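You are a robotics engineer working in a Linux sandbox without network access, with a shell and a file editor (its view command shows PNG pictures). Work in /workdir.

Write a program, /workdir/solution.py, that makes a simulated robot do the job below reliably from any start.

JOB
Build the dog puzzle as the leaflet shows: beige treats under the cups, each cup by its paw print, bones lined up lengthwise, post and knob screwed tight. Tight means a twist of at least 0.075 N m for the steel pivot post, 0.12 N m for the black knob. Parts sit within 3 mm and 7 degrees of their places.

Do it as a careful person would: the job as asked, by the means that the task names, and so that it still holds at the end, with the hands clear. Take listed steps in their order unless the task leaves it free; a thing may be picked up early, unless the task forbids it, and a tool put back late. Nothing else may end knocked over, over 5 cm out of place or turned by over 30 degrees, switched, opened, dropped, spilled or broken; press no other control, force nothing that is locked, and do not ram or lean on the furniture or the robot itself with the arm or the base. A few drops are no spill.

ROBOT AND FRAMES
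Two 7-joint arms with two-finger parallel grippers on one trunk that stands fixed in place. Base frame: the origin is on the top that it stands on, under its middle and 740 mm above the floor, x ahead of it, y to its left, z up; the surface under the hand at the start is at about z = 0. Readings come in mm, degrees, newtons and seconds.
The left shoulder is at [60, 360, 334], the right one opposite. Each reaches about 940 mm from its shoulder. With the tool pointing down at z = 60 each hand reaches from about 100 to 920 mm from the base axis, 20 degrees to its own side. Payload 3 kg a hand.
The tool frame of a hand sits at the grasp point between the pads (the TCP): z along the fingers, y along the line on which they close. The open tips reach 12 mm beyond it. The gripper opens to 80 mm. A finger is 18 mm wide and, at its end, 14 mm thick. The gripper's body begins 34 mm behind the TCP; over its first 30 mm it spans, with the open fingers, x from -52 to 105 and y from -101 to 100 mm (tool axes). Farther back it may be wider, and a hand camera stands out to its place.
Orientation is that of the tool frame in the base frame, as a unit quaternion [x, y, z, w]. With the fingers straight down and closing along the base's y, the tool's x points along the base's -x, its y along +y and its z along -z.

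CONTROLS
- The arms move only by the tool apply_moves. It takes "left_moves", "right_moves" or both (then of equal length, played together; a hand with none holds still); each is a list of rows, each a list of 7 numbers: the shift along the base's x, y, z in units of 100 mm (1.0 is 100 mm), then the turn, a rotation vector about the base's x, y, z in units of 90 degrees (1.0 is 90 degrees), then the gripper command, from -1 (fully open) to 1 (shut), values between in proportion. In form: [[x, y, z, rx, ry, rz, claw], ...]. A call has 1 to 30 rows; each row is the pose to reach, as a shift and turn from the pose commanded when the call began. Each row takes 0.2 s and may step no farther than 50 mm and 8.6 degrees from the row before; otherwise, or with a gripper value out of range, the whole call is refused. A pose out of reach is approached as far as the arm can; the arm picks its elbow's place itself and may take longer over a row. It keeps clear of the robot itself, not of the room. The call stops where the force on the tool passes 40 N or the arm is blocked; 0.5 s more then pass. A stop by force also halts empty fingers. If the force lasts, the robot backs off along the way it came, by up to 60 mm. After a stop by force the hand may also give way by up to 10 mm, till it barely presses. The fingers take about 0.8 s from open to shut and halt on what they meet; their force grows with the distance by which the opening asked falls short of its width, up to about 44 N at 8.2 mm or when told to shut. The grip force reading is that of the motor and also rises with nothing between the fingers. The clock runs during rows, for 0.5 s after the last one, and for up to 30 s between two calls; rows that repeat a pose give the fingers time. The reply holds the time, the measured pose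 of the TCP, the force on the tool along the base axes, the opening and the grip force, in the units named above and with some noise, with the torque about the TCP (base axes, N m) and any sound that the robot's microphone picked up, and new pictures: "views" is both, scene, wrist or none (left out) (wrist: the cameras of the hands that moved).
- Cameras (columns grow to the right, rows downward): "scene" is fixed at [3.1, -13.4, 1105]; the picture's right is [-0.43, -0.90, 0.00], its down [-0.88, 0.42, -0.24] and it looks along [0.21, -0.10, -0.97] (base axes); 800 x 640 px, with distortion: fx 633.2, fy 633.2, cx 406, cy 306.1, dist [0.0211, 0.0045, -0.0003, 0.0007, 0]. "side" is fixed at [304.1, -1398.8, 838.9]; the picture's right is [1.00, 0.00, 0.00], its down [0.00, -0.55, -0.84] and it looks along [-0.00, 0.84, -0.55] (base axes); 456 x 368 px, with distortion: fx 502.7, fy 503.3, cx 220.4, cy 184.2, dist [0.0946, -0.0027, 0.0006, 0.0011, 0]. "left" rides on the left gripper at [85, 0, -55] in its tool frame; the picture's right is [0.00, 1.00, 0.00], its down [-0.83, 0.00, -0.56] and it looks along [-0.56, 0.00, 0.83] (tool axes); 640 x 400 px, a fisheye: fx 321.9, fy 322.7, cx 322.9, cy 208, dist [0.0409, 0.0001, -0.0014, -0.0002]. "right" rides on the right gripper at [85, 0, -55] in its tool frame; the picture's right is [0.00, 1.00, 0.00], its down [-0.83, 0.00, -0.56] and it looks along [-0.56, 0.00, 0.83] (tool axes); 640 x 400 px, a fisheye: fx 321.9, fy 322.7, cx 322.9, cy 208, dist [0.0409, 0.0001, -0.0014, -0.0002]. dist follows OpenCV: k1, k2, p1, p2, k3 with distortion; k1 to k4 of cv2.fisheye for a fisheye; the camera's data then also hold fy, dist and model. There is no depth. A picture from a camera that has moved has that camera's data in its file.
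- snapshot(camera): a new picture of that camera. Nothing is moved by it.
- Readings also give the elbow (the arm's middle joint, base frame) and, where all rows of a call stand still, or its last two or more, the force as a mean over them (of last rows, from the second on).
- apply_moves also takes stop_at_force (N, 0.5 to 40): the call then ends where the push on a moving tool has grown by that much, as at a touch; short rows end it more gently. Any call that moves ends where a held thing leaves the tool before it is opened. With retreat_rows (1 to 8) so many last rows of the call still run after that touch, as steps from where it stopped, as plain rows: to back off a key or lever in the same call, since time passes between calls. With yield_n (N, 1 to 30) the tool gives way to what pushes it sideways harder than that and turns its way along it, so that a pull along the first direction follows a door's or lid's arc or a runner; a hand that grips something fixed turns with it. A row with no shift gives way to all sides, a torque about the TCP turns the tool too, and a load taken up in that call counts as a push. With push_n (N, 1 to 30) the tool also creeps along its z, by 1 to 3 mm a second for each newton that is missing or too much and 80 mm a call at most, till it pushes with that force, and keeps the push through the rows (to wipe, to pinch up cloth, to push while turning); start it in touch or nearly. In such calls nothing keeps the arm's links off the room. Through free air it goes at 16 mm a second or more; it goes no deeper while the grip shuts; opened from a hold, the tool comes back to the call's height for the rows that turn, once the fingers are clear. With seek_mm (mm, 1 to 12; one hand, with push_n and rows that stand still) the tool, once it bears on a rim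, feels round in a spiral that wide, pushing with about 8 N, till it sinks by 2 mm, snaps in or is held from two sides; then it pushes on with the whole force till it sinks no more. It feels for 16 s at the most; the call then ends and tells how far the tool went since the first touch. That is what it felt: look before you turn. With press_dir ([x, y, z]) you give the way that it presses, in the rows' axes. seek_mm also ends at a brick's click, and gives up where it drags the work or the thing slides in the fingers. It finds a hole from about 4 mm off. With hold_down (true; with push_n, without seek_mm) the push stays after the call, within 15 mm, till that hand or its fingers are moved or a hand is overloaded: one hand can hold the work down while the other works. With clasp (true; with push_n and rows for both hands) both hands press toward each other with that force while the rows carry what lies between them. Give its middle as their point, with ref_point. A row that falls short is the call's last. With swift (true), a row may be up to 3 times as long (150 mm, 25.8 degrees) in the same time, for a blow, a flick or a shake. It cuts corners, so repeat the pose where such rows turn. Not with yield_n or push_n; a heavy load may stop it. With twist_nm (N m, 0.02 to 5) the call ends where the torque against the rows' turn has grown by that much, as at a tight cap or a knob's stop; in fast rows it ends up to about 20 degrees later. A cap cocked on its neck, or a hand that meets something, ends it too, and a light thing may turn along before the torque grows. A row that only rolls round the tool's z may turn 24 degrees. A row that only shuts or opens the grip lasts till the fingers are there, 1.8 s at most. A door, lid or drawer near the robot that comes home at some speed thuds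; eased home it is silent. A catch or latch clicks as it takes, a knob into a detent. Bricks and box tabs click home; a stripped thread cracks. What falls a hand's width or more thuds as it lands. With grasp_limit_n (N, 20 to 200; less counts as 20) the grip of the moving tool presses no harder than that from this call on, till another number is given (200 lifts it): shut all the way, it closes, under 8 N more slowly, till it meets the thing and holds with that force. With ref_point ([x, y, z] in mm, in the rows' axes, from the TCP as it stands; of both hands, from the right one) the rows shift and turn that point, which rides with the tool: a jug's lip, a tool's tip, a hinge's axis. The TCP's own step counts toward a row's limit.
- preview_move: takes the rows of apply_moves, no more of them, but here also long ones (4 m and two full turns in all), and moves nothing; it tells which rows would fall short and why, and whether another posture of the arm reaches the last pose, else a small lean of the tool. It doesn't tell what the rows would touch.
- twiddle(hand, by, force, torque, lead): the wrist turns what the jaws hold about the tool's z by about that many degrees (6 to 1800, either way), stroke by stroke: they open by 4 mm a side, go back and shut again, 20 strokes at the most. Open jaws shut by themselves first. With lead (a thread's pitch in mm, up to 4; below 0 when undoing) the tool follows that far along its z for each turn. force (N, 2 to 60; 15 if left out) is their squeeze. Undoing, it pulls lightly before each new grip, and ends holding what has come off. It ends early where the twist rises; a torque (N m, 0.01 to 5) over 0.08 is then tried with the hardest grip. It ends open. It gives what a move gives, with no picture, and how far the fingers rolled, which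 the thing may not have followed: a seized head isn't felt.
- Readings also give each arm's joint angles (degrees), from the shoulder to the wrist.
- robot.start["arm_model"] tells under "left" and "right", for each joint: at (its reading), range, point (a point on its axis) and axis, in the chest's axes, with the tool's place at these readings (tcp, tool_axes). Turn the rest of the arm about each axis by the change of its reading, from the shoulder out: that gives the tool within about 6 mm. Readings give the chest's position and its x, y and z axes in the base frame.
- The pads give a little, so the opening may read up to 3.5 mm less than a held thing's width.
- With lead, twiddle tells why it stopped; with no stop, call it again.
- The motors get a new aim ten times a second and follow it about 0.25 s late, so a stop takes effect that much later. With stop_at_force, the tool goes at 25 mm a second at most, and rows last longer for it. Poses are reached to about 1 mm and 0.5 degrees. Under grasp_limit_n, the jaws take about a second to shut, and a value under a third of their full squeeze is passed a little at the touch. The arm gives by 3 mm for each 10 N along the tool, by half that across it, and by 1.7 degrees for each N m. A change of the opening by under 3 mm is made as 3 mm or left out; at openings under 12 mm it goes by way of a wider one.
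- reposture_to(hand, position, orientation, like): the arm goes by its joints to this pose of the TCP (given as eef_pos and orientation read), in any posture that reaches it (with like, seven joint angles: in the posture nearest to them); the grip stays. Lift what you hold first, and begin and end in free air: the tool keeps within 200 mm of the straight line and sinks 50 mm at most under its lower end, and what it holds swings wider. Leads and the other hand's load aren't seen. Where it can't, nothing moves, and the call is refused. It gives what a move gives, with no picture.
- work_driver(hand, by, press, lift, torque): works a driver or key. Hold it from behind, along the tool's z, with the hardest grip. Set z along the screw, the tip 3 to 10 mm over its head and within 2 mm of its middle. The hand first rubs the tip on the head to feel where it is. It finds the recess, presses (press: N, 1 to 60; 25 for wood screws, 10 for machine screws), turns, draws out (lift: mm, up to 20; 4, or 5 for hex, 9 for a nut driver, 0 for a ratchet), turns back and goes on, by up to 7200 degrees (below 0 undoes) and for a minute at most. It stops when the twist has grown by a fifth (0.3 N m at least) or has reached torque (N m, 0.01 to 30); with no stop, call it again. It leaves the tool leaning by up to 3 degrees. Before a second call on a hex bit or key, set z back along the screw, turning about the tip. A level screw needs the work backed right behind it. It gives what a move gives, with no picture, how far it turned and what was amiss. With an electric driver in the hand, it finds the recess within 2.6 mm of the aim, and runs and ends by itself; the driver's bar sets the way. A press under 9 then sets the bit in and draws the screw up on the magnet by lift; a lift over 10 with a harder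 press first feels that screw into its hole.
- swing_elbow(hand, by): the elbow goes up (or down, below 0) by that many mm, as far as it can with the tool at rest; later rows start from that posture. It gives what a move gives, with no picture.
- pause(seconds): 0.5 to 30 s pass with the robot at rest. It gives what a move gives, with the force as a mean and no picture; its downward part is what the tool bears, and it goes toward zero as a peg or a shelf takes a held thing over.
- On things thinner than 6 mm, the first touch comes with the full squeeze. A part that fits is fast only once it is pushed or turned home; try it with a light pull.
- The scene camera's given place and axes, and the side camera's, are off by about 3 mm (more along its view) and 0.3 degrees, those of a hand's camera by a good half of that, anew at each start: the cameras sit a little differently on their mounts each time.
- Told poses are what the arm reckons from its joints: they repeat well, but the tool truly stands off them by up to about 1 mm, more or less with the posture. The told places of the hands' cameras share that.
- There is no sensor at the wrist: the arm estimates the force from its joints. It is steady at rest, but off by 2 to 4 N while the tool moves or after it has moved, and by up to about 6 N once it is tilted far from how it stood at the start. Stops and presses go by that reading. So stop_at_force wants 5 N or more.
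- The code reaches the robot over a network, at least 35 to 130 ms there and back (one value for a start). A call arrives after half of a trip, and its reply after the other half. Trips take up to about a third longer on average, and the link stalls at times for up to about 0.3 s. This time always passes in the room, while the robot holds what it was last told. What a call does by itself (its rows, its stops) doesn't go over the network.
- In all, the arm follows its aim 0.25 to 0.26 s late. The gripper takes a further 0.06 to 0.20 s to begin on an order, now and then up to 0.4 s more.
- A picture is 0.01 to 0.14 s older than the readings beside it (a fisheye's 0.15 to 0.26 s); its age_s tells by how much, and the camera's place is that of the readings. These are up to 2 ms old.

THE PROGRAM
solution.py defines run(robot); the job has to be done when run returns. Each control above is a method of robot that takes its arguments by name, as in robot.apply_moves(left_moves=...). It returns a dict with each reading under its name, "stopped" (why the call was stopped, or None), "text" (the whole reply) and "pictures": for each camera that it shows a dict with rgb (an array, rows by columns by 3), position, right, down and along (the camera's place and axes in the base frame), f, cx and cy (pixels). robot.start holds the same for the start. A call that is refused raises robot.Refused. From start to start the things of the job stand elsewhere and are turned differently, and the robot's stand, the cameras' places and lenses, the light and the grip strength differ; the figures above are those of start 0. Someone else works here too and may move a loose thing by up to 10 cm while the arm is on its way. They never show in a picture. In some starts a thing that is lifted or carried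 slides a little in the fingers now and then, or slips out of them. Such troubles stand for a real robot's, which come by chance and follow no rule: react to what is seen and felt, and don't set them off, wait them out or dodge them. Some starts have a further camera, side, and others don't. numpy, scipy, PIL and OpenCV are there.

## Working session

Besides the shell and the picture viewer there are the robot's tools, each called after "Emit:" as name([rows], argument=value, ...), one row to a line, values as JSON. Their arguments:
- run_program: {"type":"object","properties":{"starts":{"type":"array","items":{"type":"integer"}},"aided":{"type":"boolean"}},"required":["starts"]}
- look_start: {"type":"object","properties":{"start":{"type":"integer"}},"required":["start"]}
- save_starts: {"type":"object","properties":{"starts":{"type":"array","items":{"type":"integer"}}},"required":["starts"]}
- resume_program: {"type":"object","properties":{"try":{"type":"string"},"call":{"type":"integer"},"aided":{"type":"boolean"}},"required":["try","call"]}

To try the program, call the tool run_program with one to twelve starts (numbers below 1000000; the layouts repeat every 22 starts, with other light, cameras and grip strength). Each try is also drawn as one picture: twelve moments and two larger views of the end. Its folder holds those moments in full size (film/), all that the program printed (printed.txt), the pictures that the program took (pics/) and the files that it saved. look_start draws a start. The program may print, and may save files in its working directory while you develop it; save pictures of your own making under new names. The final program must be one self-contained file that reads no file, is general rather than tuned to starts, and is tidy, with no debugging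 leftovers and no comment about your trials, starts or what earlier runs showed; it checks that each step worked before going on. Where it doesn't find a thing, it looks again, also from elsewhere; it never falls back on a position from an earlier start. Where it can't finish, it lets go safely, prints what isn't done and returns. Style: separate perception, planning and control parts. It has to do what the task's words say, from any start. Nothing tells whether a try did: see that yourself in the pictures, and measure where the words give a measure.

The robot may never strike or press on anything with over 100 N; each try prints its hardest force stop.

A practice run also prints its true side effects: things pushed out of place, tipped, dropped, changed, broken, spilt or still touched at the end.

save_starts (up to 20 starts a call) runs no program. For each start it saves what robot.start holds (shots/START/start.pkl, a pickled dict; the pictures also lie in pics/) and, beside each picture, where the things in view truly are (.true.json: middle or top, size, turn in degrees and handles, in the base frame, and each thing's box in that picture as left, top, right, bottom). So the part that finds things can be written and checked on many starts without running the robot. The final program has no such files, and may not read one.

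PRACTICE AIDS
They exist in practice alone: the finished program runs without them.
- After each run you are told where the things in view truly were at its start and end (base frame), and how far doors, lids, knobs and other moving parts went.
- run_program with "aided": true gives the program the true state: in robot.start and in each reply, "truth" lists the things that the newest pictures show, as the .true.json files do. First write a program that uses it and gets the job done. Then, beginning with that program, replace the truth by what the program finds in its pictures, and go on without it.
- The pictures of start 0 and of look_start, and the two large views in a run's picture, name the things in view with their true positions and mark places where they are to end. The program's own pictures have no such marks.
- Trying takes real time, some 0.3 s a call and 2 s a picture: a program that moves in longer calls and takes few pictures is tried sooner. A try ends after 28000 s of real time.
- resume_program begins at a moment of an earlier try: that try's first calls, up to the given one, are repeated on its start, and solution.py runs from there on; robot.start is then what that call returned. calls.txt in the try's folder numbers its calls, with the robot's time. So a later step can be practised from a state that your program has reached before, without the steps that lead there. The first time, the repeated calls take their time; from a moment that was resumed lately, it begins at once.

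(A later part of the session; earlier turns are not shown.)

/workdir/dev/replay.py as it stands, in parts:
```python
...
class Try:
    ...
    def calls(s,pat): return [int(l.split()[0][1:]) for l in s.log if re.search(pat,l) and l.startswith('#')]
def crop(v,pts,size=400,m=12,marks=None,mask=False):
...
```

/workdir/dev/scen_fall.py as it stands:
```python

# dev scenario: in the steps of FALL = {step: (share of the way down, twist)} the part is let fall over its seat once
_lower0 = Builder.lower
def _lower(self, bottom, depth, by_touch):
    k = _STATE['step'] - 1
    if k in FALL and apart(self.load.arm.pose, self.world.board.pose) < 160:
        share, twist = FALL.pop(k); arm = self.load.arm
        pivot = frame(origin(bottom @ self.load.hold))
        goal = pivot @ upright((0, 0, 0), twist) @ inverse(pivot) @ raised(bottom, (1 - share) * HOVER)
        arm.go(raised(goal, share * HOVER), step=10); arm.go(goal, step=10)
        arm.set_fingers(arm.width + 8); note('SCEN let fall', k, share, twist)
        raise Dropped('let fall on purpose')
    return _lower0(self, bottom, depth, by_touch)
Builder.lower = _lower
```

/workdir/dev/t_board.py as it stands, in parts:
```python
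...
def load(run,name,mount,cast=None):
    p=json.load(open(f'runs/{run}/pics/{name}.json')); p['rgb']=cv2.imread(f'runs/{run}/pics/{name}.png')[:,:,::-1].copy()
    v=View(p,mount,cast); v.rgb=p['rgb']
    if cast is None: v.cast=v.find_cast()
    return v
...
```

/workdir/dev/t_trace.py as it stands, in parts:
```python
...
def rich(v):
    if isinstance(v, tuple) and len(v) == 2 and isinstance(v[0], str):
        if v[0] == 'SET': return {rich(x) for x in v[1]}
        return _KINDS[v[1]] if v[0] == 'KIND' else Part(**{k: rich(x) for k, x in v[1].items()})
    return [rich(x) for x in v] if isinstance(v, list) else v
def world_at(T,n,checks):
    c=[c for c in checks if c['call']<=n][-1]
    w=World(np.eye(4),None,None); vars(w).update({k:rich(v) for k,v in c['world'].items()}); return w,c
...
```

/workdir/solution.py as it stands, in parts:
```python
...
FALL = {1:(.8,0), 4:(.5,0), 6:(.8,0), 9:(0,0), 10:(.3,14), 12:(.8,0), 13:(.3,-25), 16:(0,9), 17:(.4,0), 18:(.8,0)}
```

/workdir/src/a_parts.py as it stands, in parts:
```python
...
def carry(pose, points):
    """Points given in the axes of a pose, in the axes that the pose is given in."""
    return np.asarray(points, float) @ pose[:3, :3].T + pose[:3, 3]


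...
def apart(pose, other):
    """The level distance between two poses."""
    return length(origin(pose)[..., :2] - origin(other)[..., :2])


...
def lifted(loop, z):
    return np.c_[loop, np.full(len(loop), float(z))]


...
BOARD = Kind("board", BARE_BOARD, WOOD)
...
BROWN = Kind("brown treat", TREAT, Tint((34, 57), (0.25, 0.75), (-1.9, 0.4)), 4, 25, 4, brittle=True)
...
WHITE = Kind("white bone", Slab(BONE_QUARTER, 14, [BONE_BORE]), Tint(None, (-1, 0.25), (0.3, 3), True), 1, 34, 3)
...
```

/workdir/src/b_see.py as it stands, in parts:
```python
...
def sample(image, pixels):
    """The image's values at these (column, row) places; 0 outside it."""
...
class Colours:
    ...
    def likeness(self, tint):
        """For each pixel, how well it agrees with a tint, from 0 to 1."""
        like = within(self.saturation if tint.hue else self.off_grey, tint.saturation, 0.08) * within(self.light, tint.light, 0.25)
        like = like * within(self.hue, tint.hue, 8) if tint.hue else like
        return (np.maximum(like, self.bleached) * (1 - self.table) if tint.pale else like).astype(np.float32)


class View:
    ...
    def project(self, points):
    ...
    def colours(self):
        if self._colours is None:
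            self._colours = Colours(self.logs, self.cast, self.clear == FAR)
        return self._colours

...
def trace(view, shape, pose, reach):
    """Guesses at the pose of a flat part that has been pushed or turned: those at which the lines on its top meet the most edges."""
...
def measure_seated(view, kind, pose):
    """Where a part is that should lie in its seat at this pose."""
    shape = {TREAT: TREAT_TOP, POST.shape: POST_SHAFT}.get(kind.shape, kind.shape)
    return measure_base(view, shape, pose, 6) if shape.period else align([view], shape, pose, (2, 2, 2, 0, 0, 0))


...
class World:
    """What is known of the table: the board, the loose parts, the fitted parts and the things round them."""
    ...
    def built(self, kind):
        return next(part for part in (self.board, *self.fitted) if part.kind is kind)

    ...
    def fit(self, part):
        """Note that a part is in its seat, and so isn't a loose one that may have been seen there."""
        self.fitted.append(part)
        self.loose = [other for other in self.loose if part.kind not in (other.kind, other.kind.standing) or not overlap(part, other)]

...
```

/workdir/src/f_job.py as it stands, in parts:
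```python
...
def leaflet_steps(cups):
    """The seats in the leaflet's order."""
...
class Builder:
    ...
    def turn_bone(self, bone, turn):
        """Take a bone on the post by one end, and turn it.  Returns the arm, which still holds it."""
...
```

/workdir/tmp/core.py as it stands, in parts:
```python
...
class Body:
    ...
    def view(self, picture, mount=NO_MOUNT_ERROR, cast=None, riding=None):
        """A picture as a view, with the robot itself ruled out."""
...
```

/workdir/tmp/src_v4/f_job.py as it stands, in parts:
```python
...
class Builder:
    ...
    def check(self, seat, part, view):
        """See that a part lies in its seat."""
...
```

Emit:
run_program(starts=[410,411,415], aided=true)

```text
start 410: the program ran to its end; ended at 2207 s after 833 calls; force stops 0; side effects: none; picture: runs/091_start410/film.png
truly, at the start (base frame, mm): puzzle board middle [321.0, -222.0, 15.0], turned -87.0 degrees; beige dog treat middle [128.0, -30.0, 8.0], turned 141.0 degrees; red hiding cup middle [386.0, 220.0, 26.0], turned 109.0 degrees; beige dog treat middle [201.0, 8.0, 8.0], turned -27.0 degrees; blue hiding cup middle [163.0, 113.0, 26.0], turned 33.0 degrees; beige dog treat middle [169.0, -85.0, 8.0], turned -173.0 degrees; yellow hiding cup middle [498.0, -168.0, 26.0], turned 177.0 degrees; beige dog treat middle [260.0, 4.0, 8.0], turned 14.0 degrees; green hiding cup middle [504.0, 37.0, 26.0], turned 149.0 degrees; orange treat bone middle [151.0, -487.0, 11.0], turned 130.0 degrees; brown dog treat middle [471.0, -101.0, 8.0], turned -86.0 degrees; brown dog treat middle [398.0, 12.0, 8.0], turned 78.0 degrees; teal treat bone middle [298.0, -499.0, 11.0], turned -118.0 degrees; brown dog treat middle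 [570.0, -153.0, 8.0], turned 37.0 degrees; brown dog treat middle [492.0, 144.0, 8.0], turned -13.0 degrees; white cover bone middle [463.0, -462.0, 8.0], turned -5.0 degrees
truly, at the end (base frame, mm): puzzle board middle [321.0, -222.0, 15.0], turned -87.0 degrees; beige dog treat middle [370.0, -342.0, 22.0], turned 174.0 degrees; red hiding cup middle [272.0, -103.0, 49.0], turned 81.0 degrees; beige dog treat middle [356.0, -97.0, 22.0], turned 6.0 degrees; blue hiding cup middle [357.0, -98.0, 49.0], turned 21.0 degrees; beige dog treat middle [286.0, -346.0, 22.0], turned 174.0 degrees; yellow hiding cup middle [286.0, -347.0, 49.0], turned 133.0 degrees; beige dog treat middle [273.0, -103.0, 22.0], turned 17.0 degrees; green hiding cup middle [369.0, -342.0, 49.0], turned 61.0 degrees; orange treat bone middle [321.0, -222.0, 56.0], turned 110.0 degrees; brown dog treat middle [304.0, -176.0, 58.0], turned -111.0 degrees; brown dog treat middle [341.0, -274.0, 70.0], turned 112.0 degrees; teal treat bone middle [321.0, -222.0, 84.0], turned 90.0 degrees; brown dog treat middle [340.0, -273.0, 55.0], turned 116.0 degrees; white cover bone middle [321.0, -222.0, 102.0], turned 102.0 degrees; grey spacer middle [322.0, -223.0, 38.0], turned -24.0 degrees
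let fall on purpose
let fall on purpose
let fall on purpose
let fall on purpose
let fall on purpose
let fall on purpose
let fall on purpose
no arm can take the brown treat where it lies
no arm can take the brown treat where it lies
no arm can take the brown treat where it lies
no arm can take the brown treat where it lies
no arm can take the brown treat where it lies
no arm can take the brown treat where it lies
let fall on purpose
no white bone is in sight
no white bone is in sight
no white bone is in sight
no white bone is in sight
no white bone is in sight
Not done: white bone, collar, knob

start 411: the program ran to its end; ended at 2270 s after 859 calls; force stops 0; side effects: none; picture: runs/091_start411/film.png
truly, at the start (base frame, mm): puzzle board middle [324.0, -132.0, 15.0], turned -88.0 degrees; beige dog treat middle [215.0, 103.0, 8.0], turned -142.0 degrees; red hiding cup middle [287.0, 329.0, 26.0], turned -4.0 degrees; beige dog treat middle [141.0, 83.0, 8.0], turned 154.0 degrees; blue hiding cup middle [99.0, 170.0, 26.0], turned -82.0 degrees; beige dog treat middle [283.0, 93.0, 8.0], turned -12.0 degrees; yellow hiding cup middle [516.0, 22.0, 26.0], turned 86.0 degrees; beige dog treat middle [201.0, 185.0, 8.0], turned -96.0 degrees; green hiding cup middle [392.0, 311.0, 26.0], turned -26.0 degrees; orange treat bone middle [207.0, -499.0, 11.0], turned -97.0 degrees; brown dog treat middle [458.0, 43.0, 8.0], turned 157.0 degrees; brown dog treat middle [253.0, 213.0, 8.0], turned -84.0 degrees; teal treat bone middle [311.0, -410.0, 11.0], turned -100.0 degrees; brown dog treat middle [435.0, 119.0, 8.0], turned -92.0 degrees; brown dog treat middle [437.0, 166.0, 8.0], turned -123.0 degrees; white cover bone middle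 [433.0, -399.0, 8.0], turned -80.0 degrees
truly, at the end (base frame, mm): puzzle board middle [324.0, -132.0, 15.0], turned -88.0 degrees; red hiding cup middle [279.0, -11.0, 49.0], turned 88.0 degrees; beige dog treat middle [285.0, -256.0, 22.0], turned 110.0 degrees; blue hiding cup middle [363.0, -9.0, 49.0], turned -125.0 degrees; yellow hiding cup middle [285.0, -256.0, 49.0], turned 72.0 degrees; green hiding cup middle [370.0, -254.0, 49.0], turned -11.0 degrees; orange treat bone middle [325.0, -132.0, 56.0], turned -65.0 degrees; brown dog treat middle [304.0, -90.0, 58.0], turned 136.0 degrees; teal treat bone middle [324.0, -132.0, 85.0], turned -91.0 degrees; brown dog treat middle [347.0, -178.0, 56.0], turned -66.0 degrees; brown dog treat middle [345.0, -177.0, 71.0], turned -136.0 degrees; white cover bone middle [324.0, -132.0, 103.0], turned 101.0 degrees; grey spacer middle [323.0, -133.0, 38.0], turned -160.0 degrees; brass collar middle [505.0, -198.0, 8.0], turned 180.0 degrees; steel pivot post middle [324.0, -132.0, 73.0], turned -100.0 degrees; black knob middle [510.0, -370.0, 15.0], turned -34.0 degrees
let fall on purpose
the red cup isn't between the fingers
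let fall on purpose
let fall on purpose
the left arm was stopped: stopped (left hand): the held thing left the tool; the commanded pose is now the measured one
let fall on purpose
let fall on purpose
let fall on purpose
let fall on purpose
the teal bone isn't where it was
the teal bone isn't where it was
no brown treat is in sight
no brown treat is in sight
the left arm has no clear way
no brown treat is in sight
no brown treat is in sight
no arm can take the brown treat where it lies
let fall on purpose
no arm can take the white bone where it lies
no arm can take the white bone where it lies
no arm can take the white bone where it lies
no arm can take the white bone where it lies
no arm can take the white bone where it lies
Not done: white bone, collar, knob

start 415: the program ran to its end; ended at 898 s after 450 calls; force stops 0; side effects: none; picture: runs/091_start415/film.png
truly, at the start (base frame, mm): puzzle board middle [286.0, -190.0, 15.0], turned -95.0 degrees; beige dog treat middle [125.0, -104.0, 8.0], turned -68.0 degrees; red hiding cup middle [330.0, 240.0, 26.0], turned 13.0 degrees; beige dog treat middle [198.0, 89.0, 8.0], turned 87.0 degrees; blue hiding cup middle [167.0, 206.0, 26.0], turned -98.0 degrees; beige dog treat middle [266.0, 26.0, 8.0], turned -99.0 degrees; yellow hiding cup middle [490.0, -173.0, 26.0], turned -154.0 degrees; beige dog treat middle [249.0, 141.0, 8.0], turned 169.0 degrees; green hiding cup middle [555.0, 184.0, 26.0], turned 54.0 degrees; orange treat bone middle [200.0, -478.0, 11.0], turned -129.0 degrees; brown dog treat middle [408.0, 37.0, 8.0], turned -98.0 degrees; brown dog treat middle [395.0, 103.0, 8.0], turned -91.0 degrees; teal treat bone middle [309.0, -499.0, 11.0], turned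 -91.0 degrees; brown dog treat middle [600.0, -122.0, 8.0], turned -147.0 degrees; brown dog treat middle [490.0, 18.0, 8.0], turned 114.0 degrees; white cover bone middle [444.0, -571.0, 8.0], turned 59.0 degrees
truly, at the end (base frame, mm): puzzle board middle [286.0, -191.0, 15.0], turned -94.0 degrees; beige dog treat middle [235.0, -309.0, 22.0], turned -56.0 degrees; red hiding cup middle [253.0, -66.0, 49.0], turned 69.0 degrees; beige dog treat middle [338.0, -72.0, 22.0], turned 44.0 degrees; blue hiding cup middle [337.0, -73.0, 49.0], turned -104.0 degrees; beige dog treat middle [253.0, -65.0, 22.0], turned -119.0 degrees; yellow hiding cup middle [234.0, -309.0, 49.0], turned 175.0 degrees; beige dog treat middle [319.0, -316.0, 22.0], turned -105.0 degrees; green hiding cup middle [318.0, -317.0, 49.0], turned 49.0 degrees; orange treat bone middle [285.0, -192.0, 56.0], turned -76.0 degrees; brown dog treat middle [272.0, -146.0, 58.0], turned -174.0 degrees; brown dog treat middle [394.0, 106.0, 8.0], turned -138.0 degrees; teal treat bone middle [286.0, -191.0, 85.0], turned 84.0 degrees; brown dog treat middle [300.0, -244.0, 70.0], turned -129.0 degrees; brown dog treat middle [298.0, -242.0, 56.0], turned -170.0 degrees; white cover bone middle [444.0, -571.0, 8.0], turned 59.0 degrees
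let fall on purpose
let fall on purpose
let fall on purpose
the fingers missed the yellow cup
let fall on purpose
let fall on purpose
let fall on purpose
let fall on purpose
the teal bone isn't where it was
the teal bone isn't where it was
the teal bone isn't where it was
the teal bone isn't where it was
the teal bone isn't where it was
the teal bone isn't where it was
Not done: brown treat, brown treat, white bone, collar, knob
```

```bash
cd /workdir
for s in 410 411 415; do echo == $s; grep -E "STEP|SCEN|PRINT|rest |board moved|base (teal|orange)" runs/091_start$s/log.txt | cut -c1-130 | awk '/STEP 1 /,/STEP 14 /' | grep -v "^$" | head -64; done
```

```text
== 410
#37 t90 STEP 1 beige treat
#50 t110 SCEN let fall 1 0.80 0
#50 t110 PRINT let fall on purpose
#57 t122 rest beige treat [-0.1 1.0 2.7] 0.00 0.55 1.00
#57 t122 STEP 2 beige treat
#72 t148 rest beige treat [1.6 0.8 2.2] 0.00 0.80 1.00
#72 t148 STEP 3 beige treat
#88 t178 rest beige treat [1.2 1.3 2.0] 0.00 0.85 1.00
#88 t178 STEP 4 red cup
#102 t201 SCEN let fall 4 0.50 0
#102 t201 PRINT let fall on purpose
#109 t211 rest red cup [-0.1 -0.3 -1.5] 0.00 0.68 1.00
#109 t211 STEP 5 blue cup
#127 t243 rest blue cup [0.6 -0.2 -0.6] 0.00 0.69 1.00
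#127 t243 STEP 6 yellow cup
#142 t270 SCEN let fall 6 0.80 0
#142 t270 PRINT let fall on purpose
#149 t282 rest yellow cup [0.2 -0.2 -1.0] 0.00 0.69 1.00
#149 t282 STEP 7 green cup
#166 t310 rest green cup [-0.1 -0.3 -0.9] 0.00 0.70 1.00
#166 t310 STEP 8 post
#185 t421 rest post [-0.8 -1.6 -2.4] 0.00 0.78 1.00
#185 t421 STEP 9 spacer
#200 t443 SCEN let fall 9 0 0
#200 t443 PRINT let fall on purpose
#207 t455 rest spacer [-0.0 -0.1 0.4] 0.00 0.70 1.00
#207 t455 STEP 10 orange bone
#242 t522 SCEN let fall 10 0.30 14
#242 t522 PRINT let fall on purpose
#249 t532 rest orange bone [0.0 -0.5 -1.0] 14.45 0.85 1.00
#257 t547 rest orange bone [-0.4 -1.2 -0.7] -0.35 0.84 1.00
#257 t547 STEP 11 brown treat
#267 t565 base orange bone [-0.7 -0.3 0.3] -0.08 0.92 0.68
#273 t574 base orange bone [-0.9 -0.2 -0.4] 0.05 0.91 0.68
#273 t574 rest brown treat [1.2 -1.2 2.5] 0.00 0.82 1.00
#273 t574 STEP 12 brown treat
#284 t593 base orange bone [-0.3 -0.3 -0.5] 0.10 0.92 0.68
#288 t597 SCEN let fall 12 0.80 0
#288 t597 PRINT let fall on purpose
#303 t623 base orange bone [-0.5 -0.7 -0.9] 0.05 0.87 0.68
#309 t632 base orange bone [-0.4 0.3 -0.6] -0.31 0.85 0.67
#309 t632 rest brown treat [0.9 1.8 -0.3] 0.00 0.40 1.00
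#309 t632 STEP 13 teal bone
#327 t662 SCEN let fall 13 0.30 -25
#327 t662 PRINT let fall on purpose
#334 t674 rest teal bone [1.1 0.6 1.1] -25.46 0.57 1.00
#343 t694 rest teal bone [-0.9 -0.3 2.2] 0.02 0.35 1.00
#343 t694 STEP 14 brown treat
== 411
#35 t81 STEP 1 beige treat
#48 t100 SCEN let fall 1 0.80 0
#48 t100 PRINT let fall on purpose
#55 t110 rest beige treat [0.3 -0.7 1.3] 0.00 0.55 1.00
#55 t110 STEP 2 beige treat
#70 t138 rest beige treat [-1.2 -0.8 2.8] 0.00 0.53 1.00
#70 t138 STEP 3 beige treat
#85 t165 rest beige treat [-0.3 0.1 1.8] 0.00 0.64 1.00
#85 t165 STEP 4 red cup
#91 t177 PRINT the red cup isn't between the fingers
#107 t202 SCEN let fall 4 0.50 0
#107 t202 PRINT let fall on purpose
#114 t212 rest red cup [0.1 0.5 -2.0] 0.00 0.68 1.00
#114 t212 STEP 5 blue cup
#129 t237 rest blue cup [0.3 0.1 -0.6] 0.00 0.76 1.00
#129 t237 STEP 6 yellow cup
#143 t262 SCEN let fall 6 0.80 0
#143 t262 PRINT let fall on purpose
#150 t272 rest yellow cup [-0.1 0.1 -0.4] 0.00 0.68 1.00
#150 t272 STEP 7 green cup
#168 t305 rest green cup [0.5 -0.5 -0.8] 0.00 0.65 1.00
#168 t305 STEP 8 post
#187 t412 rest post [-0.8 -1.2 -2.1] 0.00 0.78 1.00
#187 t412 STEP 9 spacer
#196 t431 PRINT the left arm was stopped: stopped (left hand): the held thing left the tool; the commanded pose is now the measure
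#237 t539 SCEN let fall 9 0 0
#237 t539 PRINT let fall on purpose
#244 t550 rest spacer [-0.6 -0.2 -0.1] 0.00 0.64 1.00
#244 t550 STEP 10 orange bone
#278 t615 SCEN let fall 10 0.30 14
#278 t615 PRINT let fall on purpose
#285 t625 rest orange bone [0.8 -0.2 -0.9] 14.10 0.75 1.00
#294 t644 rest orange bone [0.9 -1.0 -0.4] 0.93 0.83 1.00
#294 t644 STEP 11 brown treat
#303 t660 base orange bone [0.3 -0.3 -0.6] -0.03 0.91 0.65
#309 t669 base orange bone [0.0 -0.3 -1.4] -0.02 0.87 0.66
#309 t669 rest brown treat [1.6 -1.1 1.4] 0.00 0.71 1.00
#309 t669 STEP 12 brown treat
#319 t688 base orange bone [0.6 -0.4 -0.8] -0.05 0.90 0.68
#323 t692 SCEN let fall 12 0.80 0
#323 t692 PRINT let fall on purpose
#338 t718 base orange bone [0.6 -0.2 -0.5] 0.06 0.80 0.67
#344 t727 base orange bone [0.3 1.1 -0.1] 0.11 0.79 0.68
#344 t727 rest brown treat [0.3 -1.1 0.6] 0.00 0.30 1.00
#344 t727 STEP 13 teal bone
#358 t750 SCEN let fall 13 0.30 -25
#358 t750 PRINT let fall on purpose
#365 t760 rest teal bone [-0.7 0.2 2.4] -26.24 0.55 1.00
#372 t775 rest teal bone [-1.1 -0.5 2.3] -0.80 0.33 1.00
#372 t775 STEP 14 brown treat
== 415
#35 t79 STEP 1 beige treat
#48 t98 SCEN let fall 1 0.80 0
#48 t98 PRINT let fall on purpose
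#55 t111 rest beige treat [0.8 -0.1 0.6] 0.00 0.57 1.00
#55 t111 STEP 2 beige treat
#74 t146 rest beige treat [1.7 0.6 1.9] 0.00 0.82 1.00
#74 t146 STEP 3 beige treat
#89 t176 rest beige treat [-0.4 -0.8 0.4] 0.00 0.51 1.00
#89 t176 STEP 4 red cup
#105 t202 SCEN let fall 4 0.50 0
#105 t202 PRINT let fall on purpose
#112 t212 rest red cup [-0.2 -0.3 -1.2] 0.00 0.71 1.00
#112 t212 STEP 5 blue cup
#127 t237 rest blue cup [0.4 -0.2 -0.2] 0.00 0.79 1.00
#127 t237 STEP 6 yellow cup
#143 t264 SCEN let fall 6 0.80 0
#143 t264 PRINT let fall on purpose
#156 t294 PRINT the fingers missed the yellow cup
#181 t348 rest yellow cup [0.1 0.3 -0.5] 0.00 0.62 1.00
#181 t348 STEP 7 green cup
#196 t374 rest green cup [0.4 -0.3 -1.2] 0.00 0.68 1.00
#196 t374 STEP 8 post
#215 t483 rest post [-1.4 -0.8 -2.4] 0.00 0.84 1.00
#215 t483 STEP 9 spacer
#230 t503 SCEN let fall 9 0 0
#230 t503 PRINT let fall on purpose
#237 t514 rest spacer [-0.2 -0.1 -0.6] 0.00 0.74 1.00
#237 t514 STEP 10 orange bone
#271 t579 SCEN let fall 10 0.30 14
#271 t579 PRINT let fall on purpose
#278 t589 rest orange bone [0.9 -0.2 -1.1] 17.12 0.83 1.00
#286 t603 rest orange bone [0.3 0.0 -0.1] 0.23 0.79 1.00
#286 t603 STEP 11 brown treat
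#295 t620 base orange bone [-0.5 1.4 -0.8] -0.11 0.89 0.68
#301 t629 base orange bone [-0.4 1.5 -0.8] -0.08 0.89 0.68
#301 t629 rest brown treat [-0.1 -0.8 1.8] 0.00 0.78 1.00
#301 t629 STEP 12 brown treat
#311 t646 base orange bone [0.0 1.0 -0.5] 0.16 0.93 0.67
#315 t650 SCEN let fall 12 0.80 0
#315 t650 PRINT let fall on purpose
#329 t676 base orange bone [0.6 1.2 -0.2] -0.08 0.80 0.67
#335 t684 base orange bone [0.6 1.5 0.2] 0.21 0.82 0.67
#335 t684 rest brown treat [-0.4 2.0 0.5] 0.00 0.33 1.00
#335 t684 STEP 13 teal bone
#351 t712 SCEN let fall 13 0.30 -25
#351 t712 PRINT let fall on purpose
#358 t722 rest teal bone [1.2 0.4 -0.1] -25.28 0.78 0.37
#365 t741 rest teal bone [6.9 -3.2 2.0] 6.13 0.38 1.00
#369 t753 rest teal bone [1.0 -0.3 3.7] 0.31 0.56 1.00
#369 t753 STEP 14 brown treat
```

```bash
cd /workdir && cat > dev/t_fall.py <<'E'
import sys; sys.path.insert(0,'dev')
from t_trace import *
ims=[]
for R in sys.argv[1:]:
    T=Try(R); checks=pickle.load(open(T.R+'/check.pkl','rb'))
    for n0 in T.calls('SCEN let fall'):
        w,c=world_at(T,n0,checks); seat=leaflet_steps(rich(c['cups']))[c['step']]
        ns=[n for n in range(n0+1,n0+9) if isinstance(T.rec[n][2],dict) and T.rec[n][2].get('pictures')][:2]
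        pose=seat.pose(seat.release if seat.torque else seat.rest,w.built(seat.base).pose); row=[]
        for n in ns:
            v=T.view(n); fit=measure_seated(v,seat.kind,pose); k=seat.kind
            like=sample(v.colours.likeness(k.tint), v.project(carry(fit.pose, lifted(k.shape.face, k.shape.level)))).mean()
            row.append(f'#{n} sup {fit.support:.2f} like {like:.2f} off {apart(fit.pose,pose):.1f}')
        print(R[-3:],k.name,*row,sep=' | ')
        if k is BROWN or k.name=='yellow cup' or k is WHITE: ims.append(cv2.resize(crop(v,carry(pose,k.shape.skin),300,25),(300,300)))
ims+=[ims[0]*0]*(-len(ims)%4)
cv2.imwrite('tmp/a.png',np.vstack([np.hstack(ims[k:k+4]) for k in range(0,len(ims),4)]))
E
python3 dev/t_fall.py 091_start410 091_start411 091_start415; grep -E "^#(14[3-9]|15[0-9]|16[0-9]|17[0-9]|18[01]) " runs/091_start415/log.txt | cut -c1-200
```

```text
410 | beige treat | #53 sup 0.62 like 0.99 off 1.8 | #55 sup 0.66 like 1.00 off 2.1
410 | red cup | #105 sup 0.68 like 0.97 off 1.5 | #107 sup 0.68 like 0.99 off 1.2
410 | yellow cup | #145 sup 0.70 like 0.98 off 2.4 | #147 sup 0.67 like 1.00 off 2.1
410 | spacer | #203 sup 0.68 like 0.84 off 0.4 | #205 sup 0.68 like 0.83 off 0.5
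410 | orange bone | #245 sup 0.76 like 0.88 off 0.8 | #247 sup 0.83 like 0.86 off 0.5
410 | brown treat | #291 sup 0.65 like 0.92 off 1.8 | #293 sup 0.56 like 0.94 off 2.4
410 | teal bone | #330 sup 0.60 like 0.98 off 2.0 | #332 sup 0.77 like 0.37 off 2.8
410 | white bone | #636 sup 0.42 like 0.99 off 1.8 | #638 sup 0.49 like 1.00 off 2.3
411 | beige treat | #51 sup 0.56 like 0.98 off 0.8 | #53 sup 0.60 like 0.99 off 1.1
411 | red cup | #110 sup 0.69 like 0.95 off 0.4 | #112 sup 0.66 like 0.97 off 0.3
411 | yellow cup | #146 sup 0.65 like 1.00 off 0.3 | #148 sup 0.67 like 0.99 off 0.4
411 | spacer | #240 sup 0.67 like 0.84 off 1.4 | #242 sup 0.64 like 0.81 off 0.9
411 | orange bone | #281 sup 0.81 like 0.97 off 0.6 | #283 sup 0.75 like 0.97 off 0.5
411 | brown treat | #326 sup 0.45 like 0.88 off 1.7 | #328 sup 0.42 like 1.00 off 0.2
411 | teal bone | #361 sup 0.52 like 0.88 off 0.8 | #363 sup 0.55 like 0.92 off 0.7
411 | white bone | #658 sup 0.44 like 1.00 off 2.5 | #660 sup 0.52 like 0.99 off 0.4
415 | beige treat | #51 sup 0.72 like 0.98 off 1.9 | #53 sup 0.61 like 1.00 off 0.9
415 | red cup | #108 sup 0.71 like 0.98 off 0.8 | #110 sup 0.73 like 1.00 off 0.7
415 | yellow cup | #146 sup 0.70 like 0.99 off 0.3 | #148 sup 1.00 like 0.03 off 0.9
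415 | spacer | #233 sup 0.71 like 0.82 off 0.2 | #235 sup 0.64 like 0.83 off 0.5
415 | orange bone | #274 sup 0.75 like 0.92 off 1.4 | #276 sup 0.82 like 0.92 off 1.2
415 | brown treat | #318 sup 0.51 like 0.95 off 2.4 | #320 sup 0.50 like 0.96 off 2.8
415 | teal bone | #354 sup 0.59 like 0.98 off 1.2 | #356 sup 0.75 like 0.39 off 1.8
#143 t264 SCEN let fall 6 0.80 0
#143 t264 PRINT let fall on purpose
#148 t273 plan yellow cup [236.7 -306.3 30.0] left 5.97 -165.00 Grip(width=22, pitch=16, offset=0.0, side=0.0, skew=0.0, tip=0.0, higher=0.0, wall=False) [72.7 37.0 -0.9 92.3 20.8 53.5 -105.8] -169.69
#150 t279 plan yellow cup [234.6 -311.4 30.0] left 30.36 -171.13 Grip(width=np.float64(50.00000000000001), pitch=29, offset=np.float64(12.404077216400928), side=0, skew=180, tip=0.0, higher=12.0, wall
#152 t286 seen [234.6 -311.4 30.0] 0.13 0.00 True
#154 t292 bottom [235.2 -309.8 30.1] 0.11 0.30 [3.7 -1.1 30.4]
#156 t294 grip 17.80 36.90
#156 t294 PRINT the fingers missed the yellow cup
#159 t299 plan yellow cup [236.1 -318.6 30.0] left 30.75 -135.06 Grip(width=np.float64(50.00000000000001), pitch=29, offset=np.float64(12.404077216400928), side=0, skew=180, tip=0.0, higher=12.0, wall
#161 t307 plan yellow cup [240.9 -304.5 30.0] left 4.39 180.00 Grip(width=22, pitch=16, offset=0.0, side=0.0, skew=0.0, tip=0.0, higher=0.0, wall=False) [71.9 39.0 -0.6 87.9 18.1 59.6 -118.7] 175.31 d
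#163 t312 plan yellow cup [233.2 -310.5 30.0] left 29.71 -21.70 Grip(width=np.float64(50.00000000000001), pitch=-16, offset=np.float64(12.404077216400928), side=4, skew=0, tip=0.0, higher=12.0, wall=F
#166 t324 plan yellow cup [232.3 -310.0 30.0] left 6.22 -30.00 Grip(width=22, pitch=-24, offset=0.0, side=0.0, skew=0.0, tip=0.0, higher=0.0, wall=False) [71.4 49.0 -0.2 69.1 15.9 80.7 36.1] -34.69 di
#168 t329 seen [232.7 -310.1 30.0] 0.28 0.43 False
#170 t334 bottom [233.1 -310.1 25.8] 0.64 0.58 [-21.3 0.8 47.1]
#171 t335 grip 20.70 36.80
#175 t340 held [1.4 0.4 -2.7] [-0.0 -0.0 -0.0] 0.78 0.77 20.70
#175 t340 base board [-0.3 -1.0 -0.1] 0.18 0.97 0.70
#178 t345 lower True -0.24 [0.3 0.3 -0.2] [-0.9 0.3 0.9]
#181 t348 base board [-0.0 -0.3 -0.1] -0.01 0.92 0.72
#181 t348 rest yellow cup [0.1 0.3 -0.5] 0.00 0.62 1.00
#181 t348 STEP 7 green cup
#181 t348 plan green cup [554.9 182.4 0.0] left 1.44 30.00 Grip(width=22, pitch=0, offset=0.0, side=0.0, skew=0.0, tip=0.0, higher=0.0, wall=False) [19.7 16.6 0.0 132.4 -0.0 31.0 49.8] 25.48 direct
```

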